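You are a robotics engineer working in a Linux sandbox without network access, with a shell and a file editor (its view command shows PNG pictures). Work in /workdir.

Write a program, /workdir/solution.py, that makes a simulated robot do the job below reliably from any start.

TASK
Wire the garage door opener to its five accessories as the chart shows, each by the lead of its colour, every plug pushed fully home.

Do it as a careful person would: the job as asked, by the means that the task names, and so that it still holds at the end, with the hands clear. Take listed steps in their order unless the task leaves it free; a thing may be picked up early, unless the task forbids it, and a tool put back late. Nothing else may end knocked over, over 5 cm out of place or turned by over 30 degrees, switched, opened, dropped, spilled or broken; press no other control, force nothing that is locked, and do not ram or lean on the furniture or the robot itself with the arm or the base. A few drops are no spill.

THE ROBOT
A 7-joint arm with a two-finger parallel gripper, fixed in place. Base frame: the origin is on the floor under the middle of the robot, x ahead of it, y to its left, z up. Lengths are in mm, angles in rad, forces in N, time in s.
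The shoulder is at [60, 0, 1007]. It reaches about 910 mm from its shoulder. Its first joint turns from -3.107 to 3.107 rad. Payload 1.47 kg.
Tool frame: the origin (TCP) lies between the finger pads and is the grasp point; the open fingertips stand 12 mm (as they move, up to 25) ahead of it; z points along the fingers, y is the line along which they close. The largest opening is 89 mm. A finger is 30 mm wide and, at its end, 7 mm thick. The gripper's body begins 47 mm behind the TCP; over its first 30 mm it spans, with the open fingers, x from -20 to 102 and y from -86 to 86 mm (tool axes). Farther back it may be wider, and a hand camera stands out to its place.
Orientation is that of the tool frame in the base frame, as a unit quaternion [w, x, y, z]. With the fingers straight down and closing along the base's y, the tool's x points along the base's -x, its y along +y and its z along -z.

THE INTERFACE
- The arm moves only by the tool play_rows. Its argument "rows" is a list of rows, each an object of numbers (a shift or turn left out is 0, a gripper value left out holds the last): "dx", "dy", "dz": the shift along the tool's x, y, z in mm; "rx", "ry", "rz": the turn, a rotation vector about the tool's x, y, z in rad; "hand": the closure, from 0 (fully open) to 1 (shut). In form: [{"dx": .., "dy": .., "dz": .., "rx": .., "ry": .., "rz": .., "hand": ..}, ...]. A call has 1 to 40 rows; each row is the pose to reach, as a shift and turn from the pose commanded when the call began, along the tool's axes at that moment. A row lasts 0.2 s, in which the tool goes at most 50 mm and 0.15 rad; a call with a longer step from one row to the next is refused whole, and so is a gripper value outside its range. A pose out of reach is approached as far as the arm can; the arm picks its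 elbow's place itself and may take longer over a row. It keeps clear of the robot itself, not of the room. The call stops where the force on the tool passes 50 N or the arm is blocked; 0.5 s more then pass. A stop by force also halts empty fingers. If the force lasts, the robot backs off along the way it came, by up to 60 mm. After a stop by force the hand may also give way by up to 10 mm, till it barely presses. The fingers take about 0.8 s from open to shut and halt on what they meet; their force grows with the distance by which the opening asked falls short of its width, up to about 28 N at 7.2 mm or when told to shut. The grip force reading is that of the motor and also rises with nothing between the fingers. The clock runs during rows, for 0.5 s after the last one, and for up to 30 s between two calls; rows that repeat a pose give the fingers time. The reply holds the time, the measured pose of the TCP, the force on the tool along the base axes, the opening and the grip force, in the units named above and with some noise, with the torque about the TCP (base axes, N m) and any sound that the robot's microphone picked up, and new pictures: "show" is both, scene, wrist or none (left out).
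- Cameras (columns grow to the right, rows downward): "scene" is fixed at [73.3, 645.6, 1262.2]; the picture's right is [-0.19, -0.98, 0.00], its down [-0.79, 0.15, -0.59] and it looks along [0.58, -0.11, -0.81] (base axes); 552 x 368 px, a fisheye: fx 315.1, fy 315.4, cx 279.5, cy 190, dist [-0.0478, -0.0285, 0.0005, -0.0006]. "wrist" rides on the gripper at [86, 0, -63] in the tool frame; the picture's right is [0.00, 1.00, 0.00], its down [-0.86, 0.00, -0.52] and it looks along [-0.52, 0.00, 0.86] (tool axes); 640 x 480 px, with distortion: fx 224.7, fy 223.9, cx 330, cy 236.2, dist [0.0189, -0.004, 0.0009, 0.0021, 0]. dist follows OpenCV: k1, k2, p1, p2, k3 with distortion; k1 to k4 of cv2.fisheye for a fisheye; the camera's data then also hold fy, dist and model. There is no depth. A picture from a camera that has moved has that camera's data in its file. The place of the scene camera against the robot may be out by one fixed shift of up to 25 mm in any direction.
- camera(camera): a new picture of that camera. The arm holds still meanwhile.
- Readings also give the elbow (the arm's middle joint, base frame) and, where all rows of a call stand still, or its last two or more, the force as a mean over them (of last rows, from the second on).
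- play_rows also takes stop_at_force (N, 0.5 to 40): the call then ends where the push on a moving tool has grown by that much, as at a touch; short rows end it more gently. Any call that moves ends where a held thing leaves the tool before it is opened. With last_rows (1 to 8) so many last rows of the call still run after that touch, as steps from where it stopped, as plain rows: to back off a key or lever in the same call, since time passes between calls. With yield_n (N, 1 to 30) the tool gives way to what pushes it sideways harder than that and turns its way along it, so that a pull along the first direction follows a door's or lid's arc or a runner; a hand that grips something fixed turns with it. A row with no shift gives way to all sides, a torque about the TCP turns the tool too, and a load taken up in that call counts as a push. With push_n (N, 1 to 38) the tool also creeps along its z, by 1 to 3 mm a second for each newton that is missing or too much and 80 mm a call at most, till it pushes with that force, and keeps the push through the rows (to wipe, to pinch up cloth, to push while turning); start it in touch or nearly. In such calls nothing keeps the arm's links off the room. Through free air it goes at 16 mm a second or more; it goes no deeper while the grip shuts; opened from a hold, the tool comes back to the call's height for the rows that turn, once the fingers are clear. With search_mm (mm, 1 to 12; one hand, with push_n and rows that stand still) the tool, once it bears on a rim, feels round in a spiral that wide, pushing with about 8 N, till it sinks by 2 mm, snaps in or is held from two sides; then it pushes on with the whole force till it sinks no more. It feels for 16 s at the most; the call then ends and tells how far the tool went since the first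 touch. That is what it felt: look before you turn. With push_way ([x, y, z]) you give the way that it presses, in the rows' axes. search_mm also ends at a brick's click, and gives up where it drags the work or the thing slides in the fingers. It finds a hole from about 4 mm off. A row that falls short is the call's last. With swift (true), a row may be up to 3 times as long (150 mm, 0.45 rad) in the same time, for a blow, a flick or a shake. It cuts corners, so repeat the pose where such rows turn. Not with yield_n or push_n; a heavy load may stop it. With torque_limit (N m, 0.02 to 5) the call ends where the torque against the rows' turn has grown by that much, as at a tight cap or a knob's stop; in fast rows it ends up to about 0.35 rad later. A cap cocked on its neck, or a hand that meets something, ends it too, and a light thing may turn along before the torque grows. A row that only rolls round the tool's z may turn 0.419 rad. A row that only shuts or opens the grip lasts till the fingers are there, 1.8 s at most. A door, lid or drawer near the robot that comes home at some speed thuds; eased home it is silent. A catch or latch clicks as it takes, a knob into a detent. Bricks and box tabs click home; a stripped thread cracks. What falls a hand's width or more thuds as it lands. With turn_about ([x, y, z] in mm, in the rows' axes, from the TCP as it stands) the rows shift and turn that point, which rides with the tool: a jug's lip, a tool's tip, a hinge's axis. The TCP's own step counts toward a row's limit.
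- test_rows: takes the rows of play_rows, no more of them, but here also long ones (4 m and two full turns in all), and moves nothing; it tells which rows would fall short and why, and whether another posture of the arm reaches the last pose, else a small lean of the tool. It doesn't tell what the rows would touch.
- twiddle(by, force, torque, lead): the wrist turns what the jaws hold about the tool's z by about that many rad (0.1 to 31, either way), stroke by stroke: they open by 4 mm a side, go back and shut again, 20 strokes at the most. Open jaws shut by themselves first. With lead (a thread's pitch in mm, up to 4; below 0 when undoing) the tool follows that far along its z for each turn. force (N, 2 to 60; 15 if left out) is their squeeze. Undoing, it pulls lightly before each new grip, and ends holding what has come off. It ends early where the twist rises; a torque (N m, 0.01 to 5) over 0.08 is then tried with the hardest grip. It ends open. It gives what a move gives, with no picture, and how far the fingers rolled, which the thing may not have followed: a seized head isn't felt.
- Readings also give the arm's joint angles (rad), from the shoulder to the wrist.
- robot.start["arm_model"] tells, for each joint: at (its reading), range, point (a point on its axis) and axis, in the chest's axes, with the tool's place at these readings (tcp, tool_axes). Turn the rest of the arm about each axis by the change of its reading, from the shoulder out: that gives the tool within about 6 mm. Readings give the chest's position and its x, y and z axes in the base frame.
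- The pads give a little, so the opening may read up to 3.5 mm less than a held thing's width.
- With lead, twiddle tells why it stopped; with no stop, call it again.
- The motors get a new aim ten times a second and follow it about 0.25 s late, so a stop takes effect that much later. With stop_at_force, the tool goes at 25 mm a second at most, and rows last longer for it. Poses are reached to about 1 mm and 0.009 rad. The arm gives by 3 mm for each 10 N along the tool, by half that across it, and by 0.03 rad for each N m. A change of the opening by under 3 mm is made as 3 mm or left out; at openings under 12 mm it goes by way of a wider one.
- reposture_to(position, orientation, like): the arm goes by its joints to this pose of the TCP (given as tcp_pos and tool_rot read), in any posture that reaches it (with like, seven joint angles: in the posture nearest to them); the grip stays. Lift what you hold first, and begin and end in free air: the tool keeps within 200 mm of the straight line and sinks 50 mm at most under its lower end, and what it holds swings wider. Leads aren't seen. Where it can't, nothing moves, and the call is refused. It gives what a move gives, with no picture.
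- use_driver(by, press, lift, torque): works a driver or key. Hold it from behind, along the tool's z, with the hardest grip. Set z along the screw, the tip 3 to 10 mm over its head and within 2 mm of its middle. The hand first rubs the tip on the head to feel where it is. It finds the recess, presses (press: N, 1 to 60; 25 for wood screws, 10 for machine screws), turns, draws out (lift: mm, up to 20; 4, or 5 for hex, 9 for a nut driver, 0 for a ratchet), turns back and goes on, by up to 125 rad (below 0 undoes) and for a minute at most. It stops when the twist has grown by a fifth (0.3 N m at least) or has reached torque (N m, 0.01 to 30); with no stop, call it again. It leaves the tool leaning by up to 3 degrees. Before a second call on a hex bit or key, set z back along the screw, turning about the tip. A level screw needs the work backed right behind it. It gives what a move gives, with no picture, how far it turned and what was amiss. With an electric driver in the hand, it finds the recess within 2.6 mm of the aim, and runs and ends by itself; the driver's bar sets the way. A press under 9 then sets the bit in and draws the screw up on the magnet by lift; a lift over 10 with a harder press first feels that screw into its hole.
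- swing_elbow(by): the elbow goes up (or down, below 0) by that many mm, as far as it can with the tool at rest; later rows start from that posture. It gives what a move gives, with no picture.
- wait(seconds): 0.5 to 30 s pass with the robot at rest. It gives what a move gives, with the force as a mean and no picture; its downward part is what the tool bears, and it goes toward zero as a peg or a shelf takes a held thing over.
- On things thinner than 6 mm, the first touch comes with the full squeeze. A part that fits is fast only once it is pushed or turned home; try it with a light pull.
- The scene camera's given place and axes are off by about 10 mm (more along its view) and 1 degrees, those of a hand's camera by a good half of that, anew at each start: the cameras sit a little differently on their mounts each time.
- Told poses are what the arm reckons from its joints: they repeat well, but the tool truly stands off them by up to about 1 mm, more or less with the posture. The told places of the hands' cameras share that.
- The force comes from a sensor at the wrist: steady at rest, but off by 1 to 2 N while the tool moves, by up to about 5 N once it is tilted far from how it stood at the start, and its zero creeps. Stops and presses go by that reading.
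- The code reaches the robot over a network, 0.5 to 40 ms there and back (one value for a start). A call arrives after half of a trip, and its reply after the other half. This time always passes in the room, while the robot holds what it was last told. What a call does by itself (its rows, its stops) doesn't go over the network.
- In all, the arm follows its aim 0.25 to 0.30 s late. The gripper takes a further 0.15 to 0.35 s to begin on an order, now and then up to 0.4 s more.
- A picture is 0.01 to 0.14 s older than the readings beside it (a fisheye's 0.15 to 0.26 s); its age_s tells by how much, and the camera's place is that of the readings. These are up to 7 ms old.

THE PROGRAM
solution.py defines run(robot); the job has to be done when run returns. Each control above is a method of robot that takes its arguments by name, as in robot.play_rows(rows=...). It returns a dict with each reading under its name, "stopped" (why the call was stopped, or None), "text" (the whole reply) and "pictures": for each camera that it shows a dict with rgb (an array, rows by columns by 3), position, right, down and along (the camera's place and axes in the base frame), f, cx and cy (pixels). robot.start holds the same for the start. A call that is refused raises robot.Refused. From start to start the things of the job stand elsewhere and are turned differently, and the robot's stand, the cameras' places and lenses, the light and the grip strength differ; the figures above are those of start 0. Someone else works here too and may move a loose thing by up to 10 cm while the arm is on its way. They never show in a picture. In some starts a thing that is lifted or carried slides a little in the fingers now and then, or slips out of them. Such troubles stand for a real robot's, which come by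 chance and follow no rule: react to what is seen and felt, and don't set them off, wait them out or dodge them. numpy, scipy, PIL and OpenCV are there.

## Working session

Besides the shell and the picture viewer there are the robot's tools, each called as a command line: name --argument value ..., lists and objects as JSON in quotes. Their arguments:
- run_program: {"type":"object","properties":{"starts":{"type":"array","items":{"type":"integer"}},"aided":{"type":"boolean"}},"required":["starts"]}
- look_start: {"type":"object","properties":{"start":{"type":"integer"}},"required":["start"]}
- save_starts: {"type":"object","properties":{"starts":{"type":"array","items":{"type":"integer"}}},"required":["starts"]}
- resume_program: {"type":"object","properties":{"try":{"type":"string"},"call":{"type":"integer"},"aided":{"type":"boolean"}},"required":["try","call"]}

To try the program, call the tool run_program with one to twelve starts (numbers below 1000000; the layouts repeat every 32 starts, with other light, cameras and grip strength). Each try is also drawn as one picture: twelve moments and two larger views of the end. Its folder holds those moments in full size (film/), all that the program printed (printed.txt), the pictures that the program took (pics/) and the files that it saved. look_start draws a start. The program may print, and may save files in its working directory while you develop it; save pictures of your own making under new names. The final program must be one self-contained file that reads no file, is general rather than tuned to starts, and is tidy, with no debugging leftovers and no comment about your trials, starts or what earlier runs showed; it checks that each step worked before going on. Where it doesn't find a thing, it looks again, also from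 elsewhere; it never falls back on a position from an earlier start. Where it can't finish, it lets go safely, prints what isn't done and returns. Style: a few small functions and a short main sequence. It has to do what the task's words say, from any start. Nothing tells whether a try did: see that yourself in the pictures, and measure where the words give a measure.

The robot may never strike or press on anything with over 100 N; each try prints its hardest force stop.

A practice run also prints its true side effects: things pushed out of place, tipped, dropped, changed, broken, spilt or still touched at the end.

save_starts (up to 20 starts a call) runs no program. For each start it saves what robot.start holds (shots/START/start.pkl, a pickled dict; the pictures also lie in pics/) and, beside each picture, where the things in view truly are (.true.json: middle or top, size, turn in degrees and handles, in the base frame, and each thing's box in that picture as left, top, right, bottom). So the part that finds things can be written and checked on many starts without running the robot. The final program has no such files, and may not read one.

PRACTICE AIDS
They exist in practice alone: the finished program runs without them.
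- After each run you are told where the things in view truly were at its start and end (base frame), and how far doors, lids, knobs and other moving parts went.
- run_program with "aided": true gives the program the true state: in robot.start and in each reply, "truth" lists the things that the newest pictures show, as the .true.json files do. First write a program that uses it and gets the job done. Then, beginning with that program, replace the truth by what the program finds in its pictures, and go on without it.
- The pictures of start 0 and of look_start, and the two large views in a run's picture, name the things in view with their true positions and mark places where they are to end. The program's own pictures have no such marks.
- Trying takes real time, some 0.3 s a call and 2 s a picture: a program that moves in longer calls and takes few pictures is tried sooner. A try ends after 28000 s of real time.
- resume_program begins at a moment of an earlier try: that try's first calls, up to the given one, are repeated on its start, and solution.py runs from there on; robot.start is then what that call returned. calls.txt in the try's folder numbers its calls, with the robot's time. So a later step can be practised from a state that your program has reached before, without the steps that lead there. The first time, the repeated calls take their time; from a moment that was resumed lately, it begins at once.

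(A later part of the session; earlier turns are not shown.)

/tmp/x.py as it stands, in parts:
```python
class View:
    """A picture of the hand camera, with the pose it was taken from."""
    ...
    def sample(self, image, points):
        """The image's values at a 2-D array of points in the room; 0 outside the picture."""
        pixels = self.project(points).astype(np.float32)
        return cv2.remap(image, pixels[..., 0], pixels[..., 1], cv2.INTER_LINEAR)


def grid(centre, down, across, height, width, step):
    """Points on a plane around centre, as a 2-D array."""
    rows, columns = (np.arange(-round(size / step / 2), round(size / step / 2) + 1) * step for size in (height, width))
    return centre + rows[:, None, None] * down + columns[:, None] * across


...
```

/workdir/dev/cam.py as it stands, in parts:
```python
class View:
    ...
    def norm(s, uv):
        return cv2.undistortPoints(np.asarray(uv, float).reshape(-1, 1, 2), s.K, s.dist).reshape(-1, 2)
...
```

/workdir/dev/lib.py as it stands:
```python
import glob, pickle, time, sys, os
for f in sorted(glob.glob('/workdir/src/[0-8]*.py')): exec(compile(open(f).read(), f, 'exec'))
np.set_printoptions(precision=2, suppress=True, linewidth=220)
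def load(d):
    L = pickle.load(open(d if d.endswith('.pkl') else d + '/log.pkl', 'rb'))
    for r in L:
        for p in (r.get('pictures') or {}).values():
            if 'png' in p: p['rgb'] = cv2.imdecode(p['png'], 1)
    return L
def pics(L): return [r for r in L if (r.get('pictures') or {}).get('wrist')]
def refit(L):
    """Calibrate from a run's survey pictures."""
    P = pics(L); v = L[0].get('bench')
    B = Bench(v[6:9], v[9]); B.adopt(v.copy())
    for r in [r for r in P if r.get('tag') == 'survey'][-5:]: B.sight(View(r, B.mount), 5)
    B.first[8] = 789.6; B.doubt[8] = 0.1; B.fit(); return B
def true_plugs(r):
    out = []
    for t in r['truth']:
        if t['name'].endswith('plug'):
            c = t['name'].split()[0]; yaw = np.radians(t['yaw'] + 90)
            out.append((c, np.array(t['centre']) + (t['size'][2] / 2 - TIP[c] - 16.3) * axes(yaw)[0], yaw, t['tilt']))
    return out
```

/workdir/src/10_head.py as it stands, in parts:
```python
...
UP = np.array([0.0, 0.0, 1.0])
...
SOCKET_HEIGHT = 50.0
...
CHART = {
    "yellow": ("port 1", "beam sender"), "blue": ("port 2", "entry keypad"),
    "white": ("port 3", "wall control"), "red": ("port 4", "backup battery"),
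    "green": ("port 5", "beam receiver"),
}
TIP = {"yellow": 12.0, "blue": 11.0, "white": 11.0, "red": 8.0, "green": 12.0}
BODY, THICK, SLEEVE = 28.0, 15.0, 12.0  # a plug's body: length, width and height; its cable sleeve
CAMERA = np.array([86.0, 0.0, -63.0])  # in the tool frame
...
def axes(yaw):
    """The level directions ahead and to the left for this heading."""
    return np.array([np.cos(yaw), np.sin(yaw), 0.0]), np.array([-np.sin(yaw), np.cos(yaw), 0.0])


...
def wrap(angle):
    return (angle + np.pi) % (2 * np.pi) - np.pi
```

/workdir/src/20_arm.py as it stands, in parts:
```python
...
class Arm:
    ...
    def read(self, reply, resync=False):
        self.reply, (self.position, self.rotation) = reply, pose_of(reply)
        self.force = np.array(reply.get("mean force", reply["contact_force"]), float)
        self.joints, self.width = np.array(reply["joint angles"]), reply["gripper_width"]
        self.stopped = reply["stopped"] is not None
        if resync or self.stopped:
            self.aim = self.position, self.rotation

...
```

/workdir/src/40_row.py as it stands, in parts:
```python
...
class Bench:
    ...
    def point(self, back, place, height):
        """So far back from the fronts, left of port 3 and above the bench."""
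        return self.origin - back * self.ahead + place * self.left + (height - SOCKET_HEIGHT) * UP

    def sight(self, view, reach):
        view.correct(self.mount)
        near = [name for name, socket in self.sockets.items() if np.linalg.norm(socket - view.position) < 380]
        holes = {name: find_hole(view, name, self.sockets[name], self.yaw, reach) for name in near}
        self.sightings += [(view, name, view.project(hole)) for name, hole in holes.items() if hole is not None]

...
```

View /workdir/view/a.png

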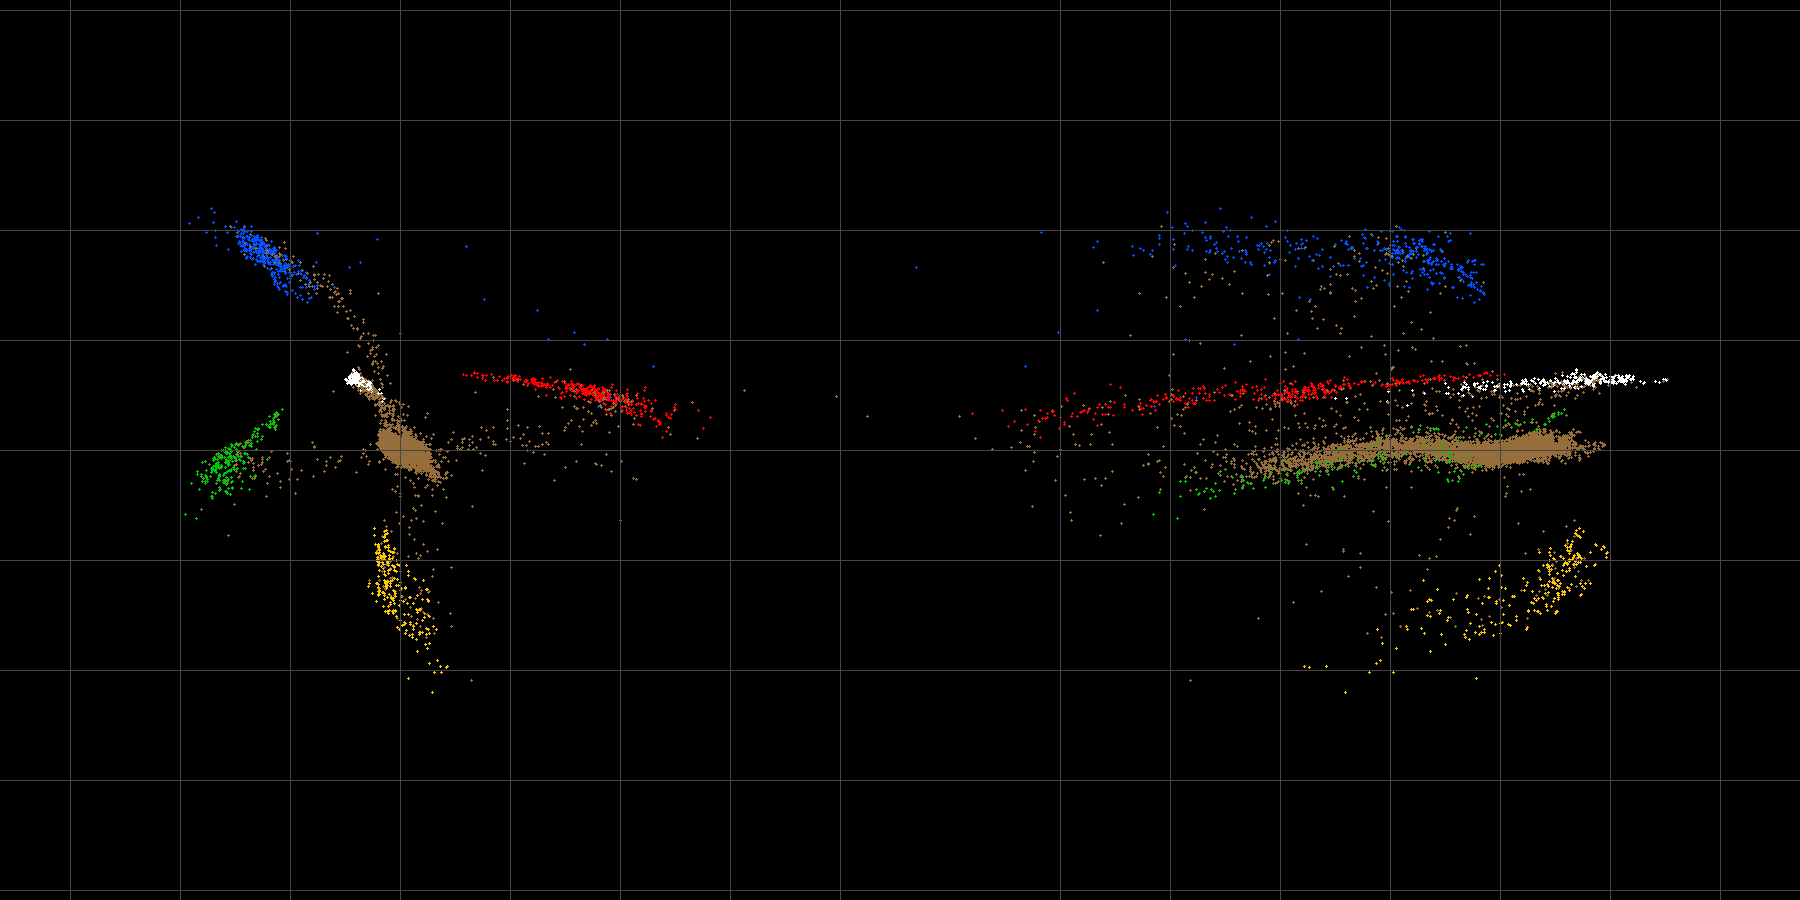

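```bash
cd /workdir; cat > src/50_plugs.py <<'E'


def paint(view, bench):
    """For each colour, how surely each pixel shows it (0 to 1); colours are judged against the bench's wood."""
    light = np.log(cv2.GaussianBlur(view.rgb, (0, 0), 0.7) + 4)
    spots = grid(bench.point(130, bench.locate(view.position)[1], 0), bench.ahead, bench.left, 220, 400, 4)
    wood = view.sample(light, spots).reshape(-1, 3)
    light -= np.median(wood[wood[:, 1] > 0], 0)
    hue = light[..., [0, 2]] - light[..., 1:2]
    distance = np.array([np.linalg.norm(hue - np.float32(value), axis=-1) for value in HUES.values()])
    share = np.exp((distance.min(0) - distance) / 0.05)
    shares = dict(zip(HUES, share / share.sum(0)))
    shares["white"] *= 1 - cv2.dilate(shares["blue"], np.ones((3, 3)))  # blue blurred with wood looks white
    return shares


class Plug:
    """A plug on the bench: the middle of its body, the heading of its tip, and how well it matched."""

    def __init__(self, colour, centre, yaw, score=0.0):
        self.colour, self.centre, self.yaw, self.score = colour, centre, wrap(yaw), score
        self.ahead, self.left = axes(yaw)

    def points(self, local):
        """Points given along the plug, to its left and above its middle."""
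        return self.centre + local @ np.array([self.ahead, self.left, UP])


def outline(colour):
    """Probes around a plug's middle: on the plug, and beside it (at two heights, one of which is always in view)."""
    def strip(begin, end, sides, height):
        return [(x, y, height) for x in np.arange(begin, end + 0.1, 2.0) for y in sides]
    nose = TIP[colour] * (colour == "white")  # a white plug's metal tip looks like the plug itself
    on = strip(-12, 12, (-5.5, -2, 2, 5.5), 7.5) + strip(-26, -16, (-1.5, 1.5), 2) + strip(-34, -28, (0,), -1)
    on += strip(16, 12 + nose, (-3, 3), 3)
    beside = strip(-14, 14, (-9.5, 9.5), 0) + strip(-26, -16, (-7.5, 7.5), 0) + strip(16 + nose, 22 + nose, (-5, 0, 5), 0)
    return np.array(on), np.array(beside) + np.array([7.5 * UP, -7.5 * UP])[:, None]


def match(view, evidence, plug, probes):
    on, beside = probes
    return (view.sample(evidence, plug.points(on[None])).mean()
            - view.sample(evidence, plug.points(beside)).min(0).mean()) / 2


def find_plugs(view, shares, colour, bench, around, reach):
    """The loose plugs of a colour within reach of a point, best match first."""
    evidence = shares[colour] - shares["wood"]
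    probes, step, half = outline(colour), 2.0, 18
    points = grid(np.r_[around[:2], bench.level + 11], *axes(0), *[2 * (reach + half * step)] * 2, step)
    plan, yaws, scores = view.sample(evidence, points), np.radians(np.arange(0, 360, 10)), []
    for yaw in yaws:
        pattern = np.zeros((2 * half + 1,) * 2, np.float32)
        for local, weight in ((probes[0], 0.5), (probes[1][0] * [1.05, 1.15, 1], -0.5)):
            cells = np.round(Plug(colour, np.zeros(3), yaw).points(local)[:, :2] / step).astype(int) + half
            np.add.at(pattern, tuple(np.clip(cells, 0, 2 * half).T), weight / len(local))
        scores.append(cv2.matchTemplate(plan, pattern, cv2.TM_CCORR))
    points, best = points[half:-half, half:-half], np.max(scores, 0)
    best *= (bench.origin - points) @ bench.ahead > 15
    plugs = []
    while best.max() > 0.35 and len(plugs) < 4:
        i, j = np.unravel_index(best.argmax(), best.shape)
        best[np.linalg.norm(points - points[i, j], axis=-1) < 14] = 0

        def moved(change):
            return Plug(colour, np.r_[points[i, j, :2] + change[:2], bench.level + THICK / 2], yaw + change[2] / 20)
        yaw = yaws[np.argmax([score[i, j] for score in scores])]
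        fit = minimize(lambda change: -match(view, evidence, moved(change), probes), np.zeros(3), method="Nelder-Mead",
                       options=dict(initial_simplex=np.r_[np.zeros((1, 3)), 2 * np.eye(3)], xatol=0.05, fatol=1e-3))
        plugs.append(moved(fit.x))
        plugs[-1].score = -fit.fun
    return sorted(plugs, key=lambda plug: -plug.score)
E
python3 - <<'E'
s=open('/workdir/src/10_head.py').read()
s=s.replace("BODY, THICK","""HUES = {  # log(red / green) and log(blue / green), less those of the wood
    "wood": (0.02, 0.0), "yellow": (-0.03, -0.52), "blue": (-0.5, 0.78), "white": (-0.18, 0.3),
    "red": (0.65, 0.3), "green": (-0.65, 0.0),
}
BODY, THICK""")
open('/workdir/src/10_head.py','w').write(s)
s=open('/workdir/src/40_row.py').read()
s=s.replace("    def sight(self",'''    def locate(self, point):
        """The reverse of point."""
        offset = point - self.origin
        return np.array([-offset @ self.ahead, offset @ self.left, offset[2] + SOCKET_HEIGHT])

    def sight(self''')
open('/workdir/src/40_row.py','w').write(s)
E
cat > dev/ev.py <<'E'
exec(open('/workdir/dev/lib.py').read())
rows=[]; t0=time.time(); n=0
for d in sorted(sum([glob.glob(a) for a in sys.argv[1:]],[])):
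    L=load(d); B=refit(L)
    for r in pics(L):
        tag=r.get('tag','').split()
        if not tag or tag[0] not in('over','close'): continue
        c=tag[1]; v=View(r,B.mount); sh=paint(v,B); T=[p for p in true_plugs(r) if p[0]==c and p[1][2]<765]
        if tag[0]=='over': around,reach=B.point(110,B.locate(v.position)[1],0),170
        else:
            around=v.tcp+13*v.tool[:,2]/0.26*[1,1,0]; reach=20; T=[p for p in T if np.linalg.norm((p[1]-around)[:2])<25]
            if not T: continue
        F=find_plugs(v,sh,c,B,around,reach); n+=1; used=set()
        for k,m,yaw,tl in T:
            f=min(F,key=lambda p:np.linalg.norm(p.centre-m),default=None)
            if f is None or np.linalg.norm((f.centre-m)[:2])>10: print('MISS',d,r['call'],tag,B.locate(m)); continue
            used.add(f); e=np.r_[(f.centre-m)@axes(yaw)[0],(f.centre-m)@axes(yaw)[1],np.degrees(wrap(f.yaw-yaw)),f.score]; rows.append((tag[0],c,e))
            if abs(e[0])>2.5 or abs(e[1])>2 or abs(e[2])>6 or e[3]<0.65: print('ODD',d,r['call'],tag,e)
        for f in F:
            if f not in used and f.score>0.45: print('EXTRA',d,r['call'],tag,B.locate(f.centre),round(f.score,2))
print((time.time()-t0)/n)
for k in('over','close'):
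    for c in CHART:
        E=np.array([e for a,b,e in rows if a==k and b==c])
        if len(E): print(k,c,len(E),E.mean(0),E.std(0),E[:,3].min().round(2))
E
python3 dev/ev.py 'runs/007*'
```

```text
EXTRA runs/007_start33 23 ['over', 'green'] [  85.97 -336.59    7.5 ] 0.77
EXTRA runs/007_start33 23 ['over', 'green'] [  78.14 -285.9     7.5 ] 0.75
EXTRA runs/007_start33 27 ['close', 'green'] [  69.24 -286.39    7.5 ] 0.98
EXTRA runs/007_start33 27 ['close', 'green'] [  77.42 -287.01    7.5 ] 0.82
EXTRA runs/007_start33 27 ['close', 'green'] [  77.53 -286.      7.5 ] 0.82
EXTRA runs/007_start33 29 ['close', 'green'] [  76.83 -337.41    7.5 ] 0.97
EXTRA runs/007_start33 29 ['close', 'green'] [  85.23 -337.08    7.5 ] 0.88
EXTRA runs/007_start33 29 ['close', 'green'] [  85.24 -337.07    7.5 ] 0.88
ODD runs/007_start33 33 ['over', 'red'] [0.67 2.98 0.19 0.98]
EXTRA runs/007_start33 33 ['over', 'red'] [  80.82 -221.55    7.5 ] 0.82
EXTRA runs/007_start33 33 ['over', 'red'] [ 104.15 -177.88    7.5 ] 0.77
EXTRA runs/007_start33 37 ['close', 'red'] [ 100.93 -175.51    7.5 ] 1.0
EXTRA runs/007_start33 37 ['close', 'red'] [ 110.12 -179.2     7.5 ] 0.87
EXTRA runs/007_start33 39 ['close', 'red'] [  77.38 -221.16    7.5 ] 1.0
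EXTRA runs/007_start33 39 ['close', 'red'] [  83.69 -225.21    7.5 ] 0.87
EXTRA runs/007_start33 43 ['over', 'blue'] [ 98.14 -73.06   7.5 ] 0.86
EXTRA runs/007_start33 43 ['over', 'blue'] [ 95.3  -21.16   7.5 ] 0.68
EXTRA runs/007_start33 47 ['close', 'blue'] [ 88.09 -22.65   7.5 ] 0.96
EXTRA runs/007_start33 47 ['close', 'blue'] [ 97.01 -21.05   7.5 ] 0.87
EXTRA runs/007_start33 47 ['close', 'blue'] [ 95.91 -21.25   7.5 ] 0.87
EXTRA runs/007_start33 49 ['close', 'blue'] [ 97.27 -73.72   7.5 ] 0.95
EXTRA runs/007_start33 49 ['close', 'blue'] [106.28 -71.82   7.5 ] 0.85
EXTRA runs/007_start33 49 ['close', 'blue'] [106.28 -71.83   7.5 ] 0.85
EXTRA runs/007_start33 51 ['over', 'white'] [106.59  82.01   7.5 ] 0.97
EXTRA runs/007_start33 51 ['over', 'white'] [106.64  82.06   7.5 ] 0.97
EXTRA runs/007_start33 55 ['close', 'white'] [82.14 35.32  7.5 ] 0.99
EXTRA runs/007_start33 55 ['close', 'white'] [107.03  80.75   7.5 ] 0.99
EXTRA runs/007_start33 57 ['close', 'white'] [109.    81.72   7.5 ] 0.89
EXTRA runs/007_start33 57 ['close', 'white'] [110.03  81.35   7.5 ] 0.81
EXTRA runs/007_start33 61 ['over', 'yellow'] [ 93.19 309.81   7.5 ] 0.67
EXTRA runs/007_start33 61 ['over', 'yellow'] [101.31 259.51   7.5 ] 0.63
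EXTRA runs/007_start33 63 ['close', 'yellow'] [ 89.97 259.46   7.5 ] 1.0
EXTRA runs/007_start33 63 ['close', 'yellow'] [ 97.53 260.69   7.5 ] 0.83
EXTRA runs/007_start33 63 ['close', 'yellow'] [ 96.58 261.31   7.5 ] 0.83
EXTRA runs/007_start33 65 ['close', 'yellow'] [ 82.49 311.12   7.5 ] 1.0
EXTRA runs/007_start33 65 ['close', 'yellow'] [ 90.06 312.36   7.5 ] 0.85
EXTRA runs/007_start33 65 ['close', 'yellow'] [ 89.92 312.1    7.5 ] 0.85
EXTRA runs/007_start34 17 ['over', 'green'] [  84.82 -375.11    7.5 ] 0.8
EXTRA runs/007_start34 17 ['over', 'green'] [ 103.75 -328.56    7.5 ] 0.78
EXTRA runs/007_start34 21 ['close', 'green'] [  99.6  -325.29    7.5 ] 0.98
EXTRA runs/007_start34 21 ['close', 'green'] [ 106.75 -329.64    7.5 ] 0.84
EXTRA runs/007_start34 23 ['close', 'green'] [  80.28 -373.72    7.5 ] 0.99
EXTRA runs/007_start34 23 ['close', 'green'] [  88.57 -377.76    7.5 ] 0.89
EXTRA runs/007_start34 23 ['close', 'green'] [  86.84 -375.65    7.5 ] 0.82
EXTRA runs/007_start34 27 ['over', 'red'] [  57.42 -108.02    7.5 ] 0.8
EXTRA runs/007_start34 27 ['over', 'red'] [  67.09 -157.82    7.5 ] 0.71
EXTRA runs/007_start34 31 ['close', 'red'] [  47.91 -109.13    7.5 ] 1.0
EXTRA runs/007_start34 31 ['close', 'red'] [  59.19 -107.87    7.5 ] 0.87
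EXTRA runs/007_start34 31 ['close', 'red'] [  72.02 -106.36    7.5 ] 0.63
EXTRA runs/007_start34 33 ['close', 'red'] [  56.92 -159.1     7.5 ] 0.99
EXTRA runs/007_start34 33 ['close', 'red'] [  67.95 -157.88    7.5 ] 0.93
EXTRA runs/007_start34 35 ['over', 'blue'] [98.84 27.16  7.5 ] 0.78
EXTRA runs/007_start34 35 ['over', 'blue'] [ 75.06 -19.06   7.5 ] 0.72
EXTRA runs/007_start34 39 ['close', 'blue'] [98.8 27.6  7.5] 0.93
EXTRA runs/007_start34 39 ['close', 'blue'] [105.14  23.42   7.5 ] 0.85
EXTRA runs/007_start34 43 ['close', 'blue'] [ 67.97 -14.21   7.5 ] 0.94
EXTRA runs/007_start34 43 ['close', 'blue'] [ 75.48 -19.58   7.5 ] 0.88
EXTRA runs/007_start34 47 ['over', 'white'] [113.21 194.3    7.5 ] 0.99
EXTRA runs/007_start34 47 ['over', 'white'] [123.38 146.34   7.5 ] 0.99
EXTRA runs/007_start34 49 ['close', 'white'] [124.04 145.57   7.5 ] 0.97
EXTRA runs/007_start34 49 ['close', 'white'] [127.1  145.67   7.5 ] 0.89
EXTRA runs/007_start34 51 ['close', 'white'] [113.89 193.85   7.5 ] 0.98
EXTRA runs/007_start34 51 ['close', 'white'] [115.82 194.13   7.5 ] 0.91
EXTRA runs/007_start34 51 ['close', 'white'] [115.78 193.51   7.5 ] 0.88
EXTRA runs/007_start34 53 ['over', 'yellow'] [163.37 330.02   7.5 ] 0.82
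EXTRA runs/007_start34 53 ['over', 'yellow'] [163.59 280.85   7.5 ] 0.76
EXTRA runs/007_start34 55 ['close', 'yellow'] [152.84 281.51   7.5 ] 1.0
EXTRA runs/007_start34 55 ['close', 'yellow'] [160.64 282.59   7.5 ] 0.83
EXTRA runs/007_start34 55 ['close', 'yellow'] [162.51 282.93   7.5 ] 0.82
EXTRA runs/007_start34 57 ['close', 'yellow'] [154.8  330.68   7.5 ] 1.0
EXTRA runs/007_start34 57 ['close', 'yellow'] [162.49 330.8    7.5 ] 0.82
EXTRA runs/007_start34 57 ['close', 'yellow'] [166.89 333.56   7.5 ] 0.75
EXTRA runs/007_start36 17 ['over', 'green'] [  84.35 -226.08    7.5 ] 0.78
EXTRA runs/007_start36 17 ['over', 'green'] [  94.34 -275.03    7.5 ] 0.77
EXTRA runs/007_start36 21 ['close', 'green'] [  76.46 -224.88    7.5 ] 0.98
EXTRA runs/007_start36 21 ['close', 'green'] [  84.65 -224.61    7.5 ] 0.86
EXTRA runs/007_start36 21 ['close', 'green'] [  84.74 -224.6     7.5 ] 0.86
EXTRA runs/007_start36 25 ['close', 'green'] [  83.36 -276.13    7.5 ] 0.99
EXTRA runs/007_start36 25 ['close', 'green'] [  91.61 -275.5     7.5 ] 0.91
EXTRA runs/007_start36 25 ['close', 'green'] [  91.42 -275.58    7.5 ] 0.91
EXTRA runs/007_start36 29 ['over', 'red'] [ 58.5  -94.14   7.5 ] 0.82
EXTRA runs/007_start36 29 ['over', 'red'] [  71.62 -144.03    7.5 ] 0.79
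EXTRA runs/007_start36 33 ['close', 'red'] [ 47.88 -96.48   7.5 ] 1.0
EXTRA runs/007_start36 33 ['close', 'red'] [ 56.33 -94.27   7.5 ] 0.88
EXTRA runs/007_start36 33 ['close', 'red'] [ 55.87 -94.87   7.5 ] 0.88
EXTRA runs/007_start36 35 ['close', 'red'] [  65.12 -146.11    7.5 ] 1.0
EXTRA runs/007_start36 35 ['close', 'red'] [  74.55 -143.34    7.5 ] 0.95
EXTRA runs/007_start36 39 ['over', 'blue'] [149.39  30.19   7.5 ] 0.65
EXTRA runs/007_start36 39 ['over', 'blue'] [145.3  -21.71   7.5 ] 0.59
EXTRA runs/007_start36 43 ['close', 'blue'] [140.21  31.14   7.5 ] 0.94
EXTRA runs/007_start36 43 ['close', 'blue'] [151.    30.11   7.5 ] 0.83
EXTRA runs/007_start36 43 ['close', 'blue'] [147.36  30.16   7.5 ] 0.83
EXTRA runs/007_start36 45 ['close', 'blue'] [133.68 -20.66   7.5 ] 0.88
EXTRA runs/007_start36 45 ['close', 'blue'] [144.47 -22.25   7.5 ] 0.82
EXTRA runs/007_start36 45 ['close', 'blue'] [161.45 -26.12   7.5 ] 0.58
EXTRA runs/007_start36 49 ['over', 'white'] [ 68.71 110.78   7.5 ] 0.99
EXTRA runs/007_start36 49 ['over', 'white'] [ 85.61 159.96   7.5 ] 0.98
EXTRA runs/007_start36 51 ['close', 'white'] [ 70.38 109.96   7.5 ] 0.99
EXTRA runs/007_start36 51 ['close', 'white'] [ 71.71 109.83   7.5 ] 0.9
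EXTRA runs/007_start36 51 ['close', 'white'] [ 71.57 110.02   7.5 ] 0.9
EXTRA runs/007_start36 53 ['close', 'white'] [ 83.99 160.11   7.5 ] 0.99
EXTRA runs/007_start36 53 ['close', 'white'] [ 86.43 159.88   7.5 ] 0.92
EXTRA runs/007_start36 55 ['over', 'yellow'] [ 63.09 282.65   7.5 ] 0.85
EXTRA runs/007_start36 55 ['over', 'yellow'] [ 78.45 232.58   7.5 ] 0.81
EXTRA runs/007_start36 57 ['close', 'yellow'] [ 69.14 230.85   7.5 ] 0.99
EXTRA runs/007_start36 57 ['close', 'yellow'] [ 76.85 233.06   7.5 ] 0.84
EXTRA runs/007_start36 57 ['close', 'yellow'] [ 76.84 233.09   7.5 ] 0.84
EXTRA runs/007_start36 59 ['close', 'yellow'] [ 54.38 281.81   7.5 ] 1.0
EXTRA runs/007_start36 59 ['close', 'yellow'] [ 62.57 282.82   7.5 ] 0.85
EXTRA runs/007_start36 59 ['close', 'yellow'] [ 78.   285.41   7.5 ] 0.63
EXTRA runs/007_start37 15 ['over', 'green'] [  57.52 -231.6     7.5 ] 0.8
EXTRA runs/007_start37 15 ['over', 'green'] [  85.71 -275.13    7.5 ] 0.77
EXTRA runs/007_start37 19 ['close', 'green'] [  51.46 -232.58    7.5 ] 0.98
EXTRA runs/007_start37 19 ['close', 'green'] [  59.34 -228.25    7.5 ] 0.92
EXTRA runs/007_start37 19 ['close', 'green'] [  59.28 -228.26    7.5 ] 0.92
EXTRA runs/007_start37 21 ['close', 'green'] [  77.21 -278.59    7.5 ] 0.99
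EXTRA runs/007_start37 21 ['close', 'green'] [  85.08 -275.      7.5 ] 0.91
EXTRA runs/007_start37 21 ['close', 'green'] [  85.21 -274.95    7.5 ] 0.91
EXTRA runs/007_start37 25 ['over', 'red'] [ 79.86 -96.66   7.5 ] 0.79
EXTRA runs/007_start37 25 ['over', 'red'] [  99.2  -141.18    7.5 ] 0.73
EXTRA runs/007_start37 29 ['close', 'red'] [ 71.51 -97.87   7.5 ] 1.0
EXTRA runs/007_start37 29 ['close', 'red'] [ 79.74 -96.25   7.5 ] 0.93
EXTRA runs/007_start37 31 ['close', 'red'] [  92.6  -141.55    7.5 ] 1.0
EXTRA runs/007_start37 31 ['close', 'red'] [ 101.23 -140.14    7.5 ] 0.88
EXTRA runs/007_start37 33 ['over', 'blue'] [ 52.95 -47.04   7.5 ] 0.77
EXTRA runs/007_start37 33 ['over', 'blue'] [72.2   1.01  7.5 ] 0.71
EXTRA runs/007_start37 37 ['close', 'blue'] [65.81  2.76  7.5 ] 0.94
EXTRA runs/007_start37 37 ['close', 'blue'] [73.17  0.7   7.5 ] 0.87
EXTRA runs/007_start37 41 ['close', 'blue'] [ 50.21 -46.8    7.5 ] 0.93
EXTRA runs/007_start37 41 ['close', 'blue'] [ 57.11 -49.43   7.5 ] 0.84
EXTRA runs/007_start37 45 ['over', 'white'] [64.43 55.06  7.5 ] 0.99
EXTRA runs/007_start37 45 ['over', 'white'] [ 68.   107.39   7.5 ] 0.86
EXTRA runs/007_start37 47 ['close', 'white'] [65.09 55.73  7.5 ] 0.99
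EXTRA runs/007_start37 47 ['close', 'white'] [67.19 55.92  7.5 ] 0.91
EXTRA runs/007_start37 49 ['close', 'white'] [ 65.91 107.07   7.5 ] 0.99
EXTRA runs/007_start37 49 ['close', 'white'] [ 67.96 106.83   7.5 ] 0.94
EXTRA runs/007_start37 51 ['over', 'yellow'] [ 57.16 286.37   7.5 ] 0.82
EXTRA runs/007_start37 51 ['over', 'yellow'] [ 88.34 243.32   7.5 ] 0.81
EXTRA runs/007_start37 53 ['close', 'yellow'] [ 78.85 239.84   7.5 ] 0.99
EXTRA runs/007_start37 53 ['close', 'yellow'] [ 84.18 244.12   7.5 ] 0.83
EXTRA runs/007_start37 53 ['close', 'yellow'] [ 91.78 250.99   7.5 ] 0.65
EXTRA runs/007_start37 55 ['close', 'yellow'] [ 50.18 284.06   7.5 ] 0.99
EXTRA runs/007_start37 55 ['close', 'yellow'] [ 55.48 288.05   7.5 ] 0.86
EXTRA runs/007_start38 19 ['over', 'green'] [  68.6  -358.17    7.5 ] 0.77
EXTRA runs/007_start38 19 ['over', 'green'] [  70.04 -305.1     7.5 ] 0.75
EXTRA runs/007_start38 21 ['close', 'green'] [  62.47 -305.93    7.5 ] 0.99
EXTRA runs/007_start38 21 ['close', 'green'] [  70.61 -305.25    7.5 ] 0.89
EXTRA runs/007_start38 21 ['close', 'green'] [  71.51 -307.16    7.5 ] 0.84
EXTRA runs/007_start38 23 ['close', 'green'] [  63.26 -358.01    7.5 ] 0.99
EXTRA runs/007_start38 23 ['close', 'green'] [  71.03 -358.57    7.5 ] 0.9
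EXTRA runs/007_start38 23 ['close', 'green'] [  72.3  -358.57    7.5 ] 0.9
EXTRA runs/007_start38 27 ['over', 'red'] [  95.35 -219.01    7.5 ] 0.78
EXTRA runs/007_start38 27 ['over', 'red'] [  94.24 -169.04    7.5 ] 0.73
EXTRA runs/007_start38 31 ['close', 'red'] [  85.89 -169.29    7.5 ] 1.0
EXTRA runs/007_start38 31 ['close', 'red'] [  96.97 -167.51    7.5 ] 0.88
EXTRA runs/007_start38 31 ['close', 'red'] [ 114.04 -170.56    7.5 ] 0.56
EXTRA runs/007_start38 35 ['close', 'red'] [  90.75 -221.22    7.5 ] 1.0
EXTRA runs/007_start38 35 ['close', 'red'] [  98.64 -221.18    7.5 ] 0.91
EXTRA runs/007_start38 35 ['close', 'red'] [ 102.77 -220.92    7.5 ] 0.88
ODD runs/007_start38 39 ['over', 'blue'] [ 4.97  0.85 -0.48  0.76]
EXTRA runs/007_start38 39 ['over', 'blue'] [94.73 91.89  7.5 ] 0.81
EXTRA runs/007_start38 39 ['over', 'blue'] [101.89  39.49   7.5 ] 0.67
EXTRA runs/007_start38 43 ['close', 'blue'] [99.53 92.3   7.5 ] 0.93
EXTRA runs/007_start38 43 ['close', 'blue'] [108.64  93.2    7.5 ] 0.85
EXTRA runs/007_start38 43 ['close', 'blue'] [108.67  93.2    7.5 ] 0.85
EXTRA runs/007_start38 45 ['close', 'blue'] [92.87 39.04  7.5 ] 0.94
EXTRA runs/007_start38 45 ['close', 'blue'] [102.03  39.6    7.5 ] 0.84
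EXTRA runs/007_start38 45 ['close', 'blue'] [102.    39.61   7.5 ] 0.84
EXTRA runs/007_start38 47 ['over', 'white'] [ 54.37 134.68   7.5 ] 0.98
EXTRA runs/007_start38 47 ['over', 'white'] [ 45.16 188.85   7.5 ] 0.98
EXTRA runs/007_start38 49 ['close', 'white'] [ 56.35 135.13   7.5 ] 0.89
EXTRA runs/007_start38 49 ['close', 'white'] [ 56.57 134.43   7.5 ] 0.88
EXTRA runs/007_start38 49 ['close', 'white'] [ 56.61 134.23   7.5 ] 0.86
EXTRA runs/007_start38 51 ['close', 'white'] [ 45.62 188.4    7.5 ] 0.99
EXTRA runs/007_start38 51 ['close', 'white'] [ 46.02 188.53   7.5 ] 0.92
EXTRA runs/007_start38 53 ['over', 'yellow'] [ 81.43 289.88   7.5 ] 0.82
EXTRA runs/007_start38 53 ['over', 'yellow'] [ 96.73 241.19   7.5 ] 0.8
EXTRA runs/007_start38 55 ['close', 'yellow'] [ 86.7  239.41   7.5 ] 1.0
EXTRA runs/007_start38 55 ['close', 'yellow'] [ 93.47 241.08   7.5 ] 0.82
EXTRA runs/007_start38 57 ['close', 'yellow'] [ 69.94 288.79   7.5 ] 1.0
EXTRA runs/007_start38 57 ['close', 'yellow'] [ 77.65 290.64   7.5 ] 0.83
EXTRA runs/007_start38 57 ['close', 'yellow'] [ 92.25 293.75   7.5 ] 0.63
EXTRA runs/007_start39 23 ['over', 'green'] [ 129.94 -333.6     7.5 ] 0.8
EXTRA runs/007_start39 23 ['over', 'green'] [ 150.05 -286.64    7.5 ] 0.73
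EXTRA runs/007_start39 27 ['close', 'green'] [ 142.78 -284.52    7.5 ] 0.98
EXTRA runs/007_start39 27 ['close', 'green'] [ 150.14 -288.5     7.5 ] 0.83
EXTRA runs/007_start39 29 ['close', 'green'] [ 125.12 -333.19    7.5 ] 0.97
EXTRA runs/007_start39 29 ['close', 'green'] [ 132.62 -336.54    7.5 ] 0.88
EXTRA runs/007_start39 33 ['over', 'red'] [ 125.02 -205.1     7.5 ] 0.78
EXTRA runs/007_start39 33 ['over', 'red'] [ 115.33 -154.05    7.5 ] 0.69
EXTRA runs/007_start39 37 ['close', 'red'] [ 106.62 -156.89    7.5 ] 1.0
EXTRA runs/007_start39 37 ['close', 'red'] [ 113.85 -155.      7.5 ] 0.89
EXTRA runs/007_start39 39 ['close', 'red'] [ 118.17 -208.15    7.5 ] 1.0
EXTRA runs/007_start39 39 ['close', 'red'] [ 125.72 -206.01    7.5 ] 0.88
EXTRA runs/007_start39 43 ['over', 'blue'] [ 85.62 -56.45   7.5 ] 0.74
EXTRA runs/007_start39 43 ['over', 'blue'] [93.53 -3.81  7.5 ] 0.62
EXTRA runs/007_start39 47 ['close', 'blue'] [81.5  -4.83  7.5 ] 0.93
EXTRA runs/007_start39 47 ['close', 'blue'] [91.03 -4.53  7.5 ] 0.86
EXTRA runs/007_start39 51 ['close', 'blue'] [ 79.87 -56.86   7.5 ] 0.91
EXTRA runs/007_start39 51 ['close', 'blue'] [ 88.98 -56.81   7.5 ] 0.83
EXTRA runs/007_start39 55 ['over', 'white'] [100.89 119.36   7.5 ] 0.92
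EXTRA runs/007_start39 55 ['over', 'white'] [112.29 126.02   7.5 ] 0.61
EXTRA runs/007_start39 57 ['close', 'white'] [100.6  119.85   7.5 ] 0.99
EXTRA runs/007_start39 57 ['close', 'white'] [112.39 127.11   7.5 ] 0.7
EXTRA runs/007_start39 59 ['close', 'white'] [ 79.92 167.05   7.5 ] 0.99
EXTRA runs/007_start39 59 ['close', 'white'] [ 79.85 167.49   7.5 ] 0.91
EXTRA runs/007_start39 59 ['close', 'white'] [ 79.63 168.45   7.5 ] 0.8
EXTRA runs/007_start39 61 ['over', 'yellow'] [151.96 336.01   7.5 ] 0.79
EXTRA runs/007_start39 61 ['over', 'yellow'] [172.39 288.1    7.5 ] 0.75
EXTRA runs/007_start39 63 ['close', 'yellow'] [170.02 287.04   7.5 ] 1.0
EXTRA runs/007_start39 63 ['close', 'yellow'] [177.1  290.75   7.5 ] 0.84
EXTRA runs/007_start39 63 ['close', 'yellow'] [177.04 291.01   7.5 ] 0.83
EXTRA runs/007_start39 65 ['close', 'yellow'] [147.76 334.4    7.5 ] 1.0
EXTRA runs/007_start39 65 ['close', 'yellow'] [154.75 337.93   7.5 ] 0.85
EXTRA runs/007_start40 19 ['over', 'green'] [ 106.99 -251.6     7.5 ] 0.78
EXTRA runs/007_start40 19 ['over', 'green'] [ 124.31 -299.88    7.5 ] 0.74
EXTRA runs/007_start40 23 ['close', 'green'] [ 101.22 -251.95    7.5 ] 0.99
EXTRA runs/007_start40 23 ['close', 'green'] [ 109.89 -248.81    7.5 ] 0.9
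EXTRA runs/007_start40 25 ['close', 'green'] [ 116.62 -301.2     7.5 ] 0.99
EXTRA runs/007_start40 25 ['close', 'green'] [ 124.31 -299.31    7.5 ] 0.92
EXTRA runs/007_start40 29 ['over', 'red'] [ 85.73 -63.68   7.5 ] 0.81
EXTRA runs/007_start40 29 ['over', 'red'] [ 59.21 -19.79   7.5 ] 0.81
EXTRA runs/007_start40 33 ['close', 'red'] [ 51.12 -22.57   7.5 ] 1.0
EXTRA runs/007_start40 33 ['close', 'red'] [ 58.33 -16.9    7.5 ] 0.95
EXTRA runs/007_start40 33 ['close', 'red'] [ 62.57 -16.87   7.5 ] 0.87
EXTRA runs/007_start40 35 ['close', 'red'] [ 81.01 -65.32   7.5 ] 1.0
EXTRA runs/007_start40 35 ['close', 'red'] [ 89.74 -60.01   7.5 ] 0.92
EXTRA runs/007_start40 35 ['close', 'red'] [ 87.66 -60.38   7.5 ] 0.89
EXTRA runs/007_start40 39 ['over', 'blue'] [130.66  17.37   7.5 ] 0.76
EXTRA runs/007_start40 39 ['over', 'blue'] [135.49  19.26   7.5 ] 0.6
EXTRA runs/007_start40 41 ['close', 'blue'] [129.89  17.18   7.5 ] 0.92
EXTRA runs/007_start40 41 ['close', 'blue'] [137.97  21.44   7.5 ] 0.84
EXTRA runs/007_start40 43 ['close', 'blue'] [161.74 -24.76   7.5 ] 0.7
ODD runs/007_start40 45 ['over', 'white'] [ -1.13   0.78 179.65   0.84]
EXTRA runs/007_start40 45 ['over', 'white'] [64.48 90.09  7.5 ] 0.98
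EXTRA runs/007_start40 45 ['over', 'white'] [ 47.87 140.13   7.5 ] 0.98
EXTRA runs/007_start40 47 ['close', 'white'] [65.56 91.    7.5 ] 0.99
EXTRA runs/007_start40 47 ['close', 'white'] [77.58 97.28  7.5 ] 0.7
EXTRA runs/007_start40 49 ['close', 'white'] [ 48.74 140.53   7.5 ] 0.93
EXTRA runs/007_start40 49 ['close', 'white'] [ 60.67 143.31   7.5 ] 0.68
EXTRA runs/007_start40 51 ['over', 'yellow'] [183.82 310.11   7.5 ] 0.8
EXTRA runs/007_start40 51 ['over', 'yellow'] [167.89 263.37   7.5 ] 0.75
EXTRA runs/007_start40 53 ['close', 'yellow'] [158.58 265.85   7.5 ] 1.0
EXTRA runs/007_start40 53 ['close', 'yellow'] [166.17 263.15   7.5 ] 0.83
EXTRA runs/007_start40 55 ['close', 'yellow'] [173.55 315.72   7.5 ] 1.0
EXTRA runs/007_start40 55 ['close', 'yellow'] [181.65 313.6    7.5 ] 0.83
EXTRA runs/007_start41 25 ['over', 'green'] [ 169.64 -325.61    7.5 ] 0.78
EXTRA runs/007_start41 25 ['over', 'green'] [ 150.98 -278.43    7.5 ] 0.71
EXTRA runs/007_start41 29 ['close', 'green'] [ 144.87 -281.38    7.5 ] 0.99
EXTRA runs/007_start41 29 ['close', 'green'] [ 152.92 -277.45    7.5 ] 0.89
EXTRA runs/007_start41 31 ['close', 'green'] [ 164.85 -329.24    7.5 ] 0.98
EXTRA runs/007_start41 31 ['close', 'green'] [ 175.28 -325.25    7.5 ] 0.87
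EXTRA runs/007_start41 35 ['over', 'red'] [ 144.46 -205.54    7.5 ] 0.79
EXTRA runs/007_start41 35 ['over', 'red'] [ 121.99 -160.68    7.5 ] 0.7
EXTRA runs/007_start41 39 ['close', 'red'] [ 112.91 -165.96    7.5 ] 1.0
EXTRA runs/007_start41 39 ['close', 'red'] [ 120.69 -160.78    7.5 ] 0.88
EXTRA runs/007_start41 41 ['close', 'red'] [ 136.9  -210.96    7.5 ] 1.0
EXTRA runs/007_start41 41 ['close', 'red'] [ 145.6  -206.13    7.5 ] 0.88
EXTRA runs/007_start41 45 ['over', 'blue'] [62.73 50.01  7.5 ] 0.75
EXTRA runs/007_start41 45 ['over', 'blue'] [86.71  3.51  7.5 ] 0.68
EXTRA runs/007_start41 49 ['close', 'blue'] [55.58 45.44  7.5 ] 0.94
EXTRA runs/007_start41 49 ['close', 'blue'] [63.88 50.98  7.5 ] 0.88
EXTRA runs/007_start41 51 ['close', 'blue'] [82.51  1.48  7.5 ] 0.93
EXTRA runs/007_start41 51 ['close', 'blue'] [89.79  6.35  7.5 ] 0.85
EXTRA runs/007_start41 53 ['over', 'white'] [ 96.22 180.09   7.5 ] 0.99
EXTRA runs/007_start41 53 ['over', 'white'] [ 68.14 223.55   7.5 ] 0.99
EXTRA runs/007_start41 55 ['close', 'white'] [ 96.55 179.61   7.5 ] 0.99
EXTRA runs/007_start41 55 ['close', 'white'] [ 96.29 179.47   7.5 ] 0.99
EXTRA runs/007_start41 57 ['close', 'white'] [ 68.47 222.96   7.5 ] 0.99
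EXTRA runs/007_start41 57 ['close', 'white'] [ 70.32 224.6    7.5 ] 0.94
EXTRA runs/007_start41 59 ['over', 'yellow'] [234.26 239.98   7.5 ] 0.65
EXTRA runs/007_start41 59 ['over', 'yellow'] [217.35 285.61   7.5 ] 0.65
EXTRA runs/007_start41 61 ['close', 'yellow'] [224.09 234.09   7.5 ] 0.96
EXTRA runs/007_start41 61 ['close', 'yellow'] [231.23 236.75   7.5 ] 0.8
EXTRA runs/007_start41 63 ['close', 'yellow'] [206.54 282.99   7.5 ] 0.97
EXTRA runs/007_start41 63 ['close', 'yellow'] [214.8  285.83   7.5 ] 0.86
EXTRA runs/007_start41 63 ['close', 'yellow'] [226.91 287.98   7.5 ] 0.6
0.0622809628645579
over yellow 16 [-0.15  0.01  1.08  0.96] [0.85 0.67 2.59 0.05] 0.82
over blue 16 [0.83 0.37 0.15 0.83] [1.34 0.7  1.38 0.07] 0.65
over white 16 [-0.04  0.54 11.8   0.97] [ 0.76  0.74 43.37  0.04] 0.84
over red 16 [ 0.51 -0.02 -0.42  0.99] [0.61 1.   1.2  0.01] 0.97
over green 16 [0.17 0.36 0.04 0.94] [0.51 0.71 1.63 0.02] 0.91
close yellow 16 [-0.56  0.23  0.23  0.99] [0.64 0.56 1.71 0.01] 0.96
close blue 16 [0.54 0.39 0.06 0.92] [0.61 0.57 1.41 0.05] 0.72
close white 16 [ 0.24  0.33 -0.48  0.98] [0.61 0.78 0.93 0.02] 0.89
close red 16 [-0.71  0.28  0.52  1.  ] [0.45 0.77 1.43 0.  ] 0.99
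close green 16 [-0.83  0.39 -0.16  0.98] [0.62 0.64 1.1  0.01] 0.97
```

```bash
cd /workdir; python3 - <<'E'
s=open('/workdir/src/50_plugs.py').read()
a=s.index("def outline")
s=s[:a]+'''def strip(begin, end, sides, height):
    """Points in a plug's own frame, in lines along it."""
    return np.array([[(x, y, height) for y in sides] for x in np.arange(begin, end + 0.1, 2.0)])


def outline(colour):
    """Probes around a plug's middle: on the plug, and beside it."""
    nose = TIP[colour] * (colour == "white")  # a white plug's metal tip looks like the plug itself
    on = strip(-12, 12, (-5.5, -2, 2, 5.5), 7.5), strip(-26, -16, (-1.5, 1.5), 2), strip(16, 12 + nose, (-3, 3), 3)
    beside = (strip(-14, 14, (-9.5, 9.5), 0), strip(-26, -16, (-7.5, 7.5), 0),
              strip(16 + nose, 20 + nose, (-6, -3, 0, 3, 6), 0))
    return [np.concatenate([part.reshape(-1, 3) for part in parts]) for parts in (on, beside)]


def refine(view, evidence, plug):
    """The best fit near a plug's pose. Of a probe beside it, either the upper or the lower end is in view."""
    on, beside = outline(plug.colour)
    beside = beside + np.array([UP, -UP])[:, None] * THICK / 2

    def moved(change):
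        return Plug(plug.colour, plug.centre + np.r_[change[:2], 0], plug.yaw + change[2] / 20)

    def misfit(change):
        trial = moved(change)
        return view.sample(evidence, trial.points(beside)).min(0).mean() - view.sample(evidence, trial.points(on[None])).mean()

    fit = minimize(misfit, np.zeros(3), method="Nelder-Mead",
                   options=dict(initial_simplex=np.r_[np.zeros((1, 3)), 2 * np.eye(3)], xatol=0.05, fatol=1e-3))
    plug = moved(fit.x)
    cord, beyond = (view.sample(evidence, plug.points(strip(x, x + 10, np.arange(-9, 10, 1.5), -2))).max(1).mean()
                    for x in (-42, 32))
    plug.score = -0.42 * fit.fun + 0.04 * (cord - beyond) * 2
    return plug


def find_plugs(view, shares, colour, bench, around, reach):
    """The loose plugs of a colour within reach of a point, best match first."""
    evidence, step, half = shares[colour] - shares["wood"], 2.0, 16
    points = grid(np.r_[around[:2], bench.level + 11], *axes(0), *[2 * (reach + half * step)] * 2, step)
    plan, yaws, scores = view.sample(evidence, points), np.radians(np.arange(0, 360, 10)), []
    for yaw in yaws:
        pattern = np.zeros((2 * half + 1,) * 2, np.float32)
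        for local, weight in zip(outline(colour), (0.5, -0.5)):
            spots = Plug(colour, np.zeros(3), yaw).points(local * (1.1 if weight < 0 else 1))[:, :2]
            np.add.at(pattern, tuple(np.clip(np.round(spots / step).astype(int) + half, 0, 2 * half).T), weight / len(local))
        scores.append(cv2.matchTemplate(plan, pattern, cv2.TM_CCORR))
    points, scores = points[half:-half, half:-half], np.array(scores)
    best = scores.max(0) * ((bench.origin - points) @ bench.ahead > 15)
    plugs = []
    while best.max() > 0.35 and len(plugs) < 4:
        i, j = np.unravel_index(best.argmax(), best.shape)
        centre, yaw = np.r_[points[i, j, :2], bench.level + THICK / 2], yaws[scores[:, i, j].argmax()]
        plug = max((refine(view, evidence, Plug(colour, centre, yaw + flip)) for flip in (0, np.pi)),
                   key=lambda plug: plug.score + 0.03 * plug.ahead @ bench.ahead)
        offsets = points - plug.centre
        best[i, j] = best[(abs(offsets @ plug.ahead) < 36) & (abs(offsets @ plug.left) < 13)] = 0
        if all(np.linalg.norm(plug.centre - other.centre) > 13 for other in plugs):
            plugs.append(plug)
    return sorted(plugs, key=lambda plug: -plug.score)
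'''
open('/workdir/src/50_plugs.py','w').write(s)
E
python3 dev/ev.py 'runs/007*' | tail -40
```

```text
EXTRA runs/007_start38 47 ['over', 'white'] [128.45 207.02   7.5 ] 0.53
EXTRA runs/007_start38 53 ['over', 'yellow'] [132.64 252.56   7.5 ] 0.6
EXTRA runs/007_start38 53 ['over', 'yellow'] [153.91 340.08   7.5 ] 0.56
EXTRA runs/007_start39 23 ['over', 'green'] [ 105.62 -159.78    7.5 ] 0.48
EXTRA runs/007_start39 23 ['over', 'green'] [ 117.29 -209.83    7.5 ] 0.47
EXTRA runs/007_start39 33 ['over', 'red'] [ 141.92 -283.09    7.5 ] 0.48
EXTRA runs/007_start39 43 ['over', 'blue'] [ 105.11 -156.21    7.5 ] 0.5
EXTRA runs/007_start39 43 ['over', 'blue'] [ 89.7  113.95   7.5 ] 0.48
EXTRA runs/007_start39 55 ['over', 'white'] [134.02 200.14   7.5 ] 0.61
EXTRA runs/007_start39 55 ['over', 'white'] [165.58 235.69   7.5 ] 0.56
EXTRA runs/007_start39 61 ['over', 'yellow'] [207.71 305.45   7.5 ] 0.58
EXTRA runs/007_start39 61 ['over', 'yellow'] [190.34 352.84   7.5 ] 0.54
EXTRA runs/007_start40 29 ['over', 'red'] [158.51 -26.59   7.5 ] 0.49
EXTRA runs/007_start40 29 ['over', 'red'] [  99.63 -251.32    7.5 ] 0.49
ODD runs/007_start40 39 ['over', 'blue'] [ 8.97  0.59 -3.13  0.57]
EXTRA runs/007_start40 39 ['over', 'blue'] [ 80.18 -65.85   7.5 ] 0.49
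EXTRA runs/007_start40 39 ['over', 'blue'] [ 50.95 -23.7    7.5 ] 0.49
ODD runs/007_start40 43 ['close', 'blue'] [ 2.63  0.89 -2.97  0.63]
EXTRA runs/007_start40 45 ['over', 'white'] [169.28 102.76   7.5 ] 0.55
EXTRA runs/007_start40 45 ['over', 'white'] [108.23 179.29   7.5 ] 0.51
EXTRA runs/007_start40 51 ['over', 'yellow'] [204.84 250.45   7.5 ] 0.56
EXTRA runs/007_start41 25 ['over', 'green'] [ 112.07 -167.38    7.5 ] 0.49
EXTRA runs/007_start41 35 ['over', 'red'] [ 170.35 -190.62    7.5 ] 0.5
EXTRA runs/007_start41 35 ['over', 'red'] [ 142.99 -280.89    7.5 ] 0.5
EXTRA runs/007_start41 45 ['over', 'blue'] [ 111.37 -165.06    7.5 ] 0.5
EXTRA runs/007_start41 45 ['over', 'blue'] [118.5   25.46   7.5 ] 0.5
EXTRA runs/007_start41 53 ['over', 'white'] [203.68 234.78   7.5 ] 0.61
EXTRA runs/007_start41 53 ['over', 'white'] [166.16 312.62   7.5 ] 0.48
EXTRA runs/007_start41 59 ['over', 'yellow'] [ 61.69 218.57   7.5 ] 0.45
0.06243929664293925
over yellow 16 [-0.19 -0.02  1.14  0.96] [0.83 0.66 1.75 0.04] 0.85
over blue 16 [ 1.09  0.33 -0.01  0.83] [2.2  0.7  1.25 0.09] 0.57
over white 16 [0.57 0.51 0.6  0.98] [0.9  0.7  1.43 0.01] 0.94
over red 16 [ 0.63  0.08 -0.15  0.98] [0.55 0.99 1.02 0.01] 0.97
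over green 16 [ 0.13  0.27 -0.19  0.93] [0.47 0.71 1.13 0.04] 0.84
close yellow 16 [-0.51  0.4   0.4   0.99] [0.5  0.67 1.41 0.03] 0.89
close blue 16 [1.54 0.4  0.43 0.9 ] [0.85 0.6  1.21 0.07] 0.63
close white 16 [ 0.28  0.34 -0.39  0.98] [0.57 0.8  0.78 0.02] 0.89
close red 16 [-0.79  0.12  0.31  1.  ] [0.52 0.77 1.71 0.  ] 0.99
close green 16 [-0.78  0.43  0.01  0.98] [0.65 0.66 0.98 0.01] 0.97
```

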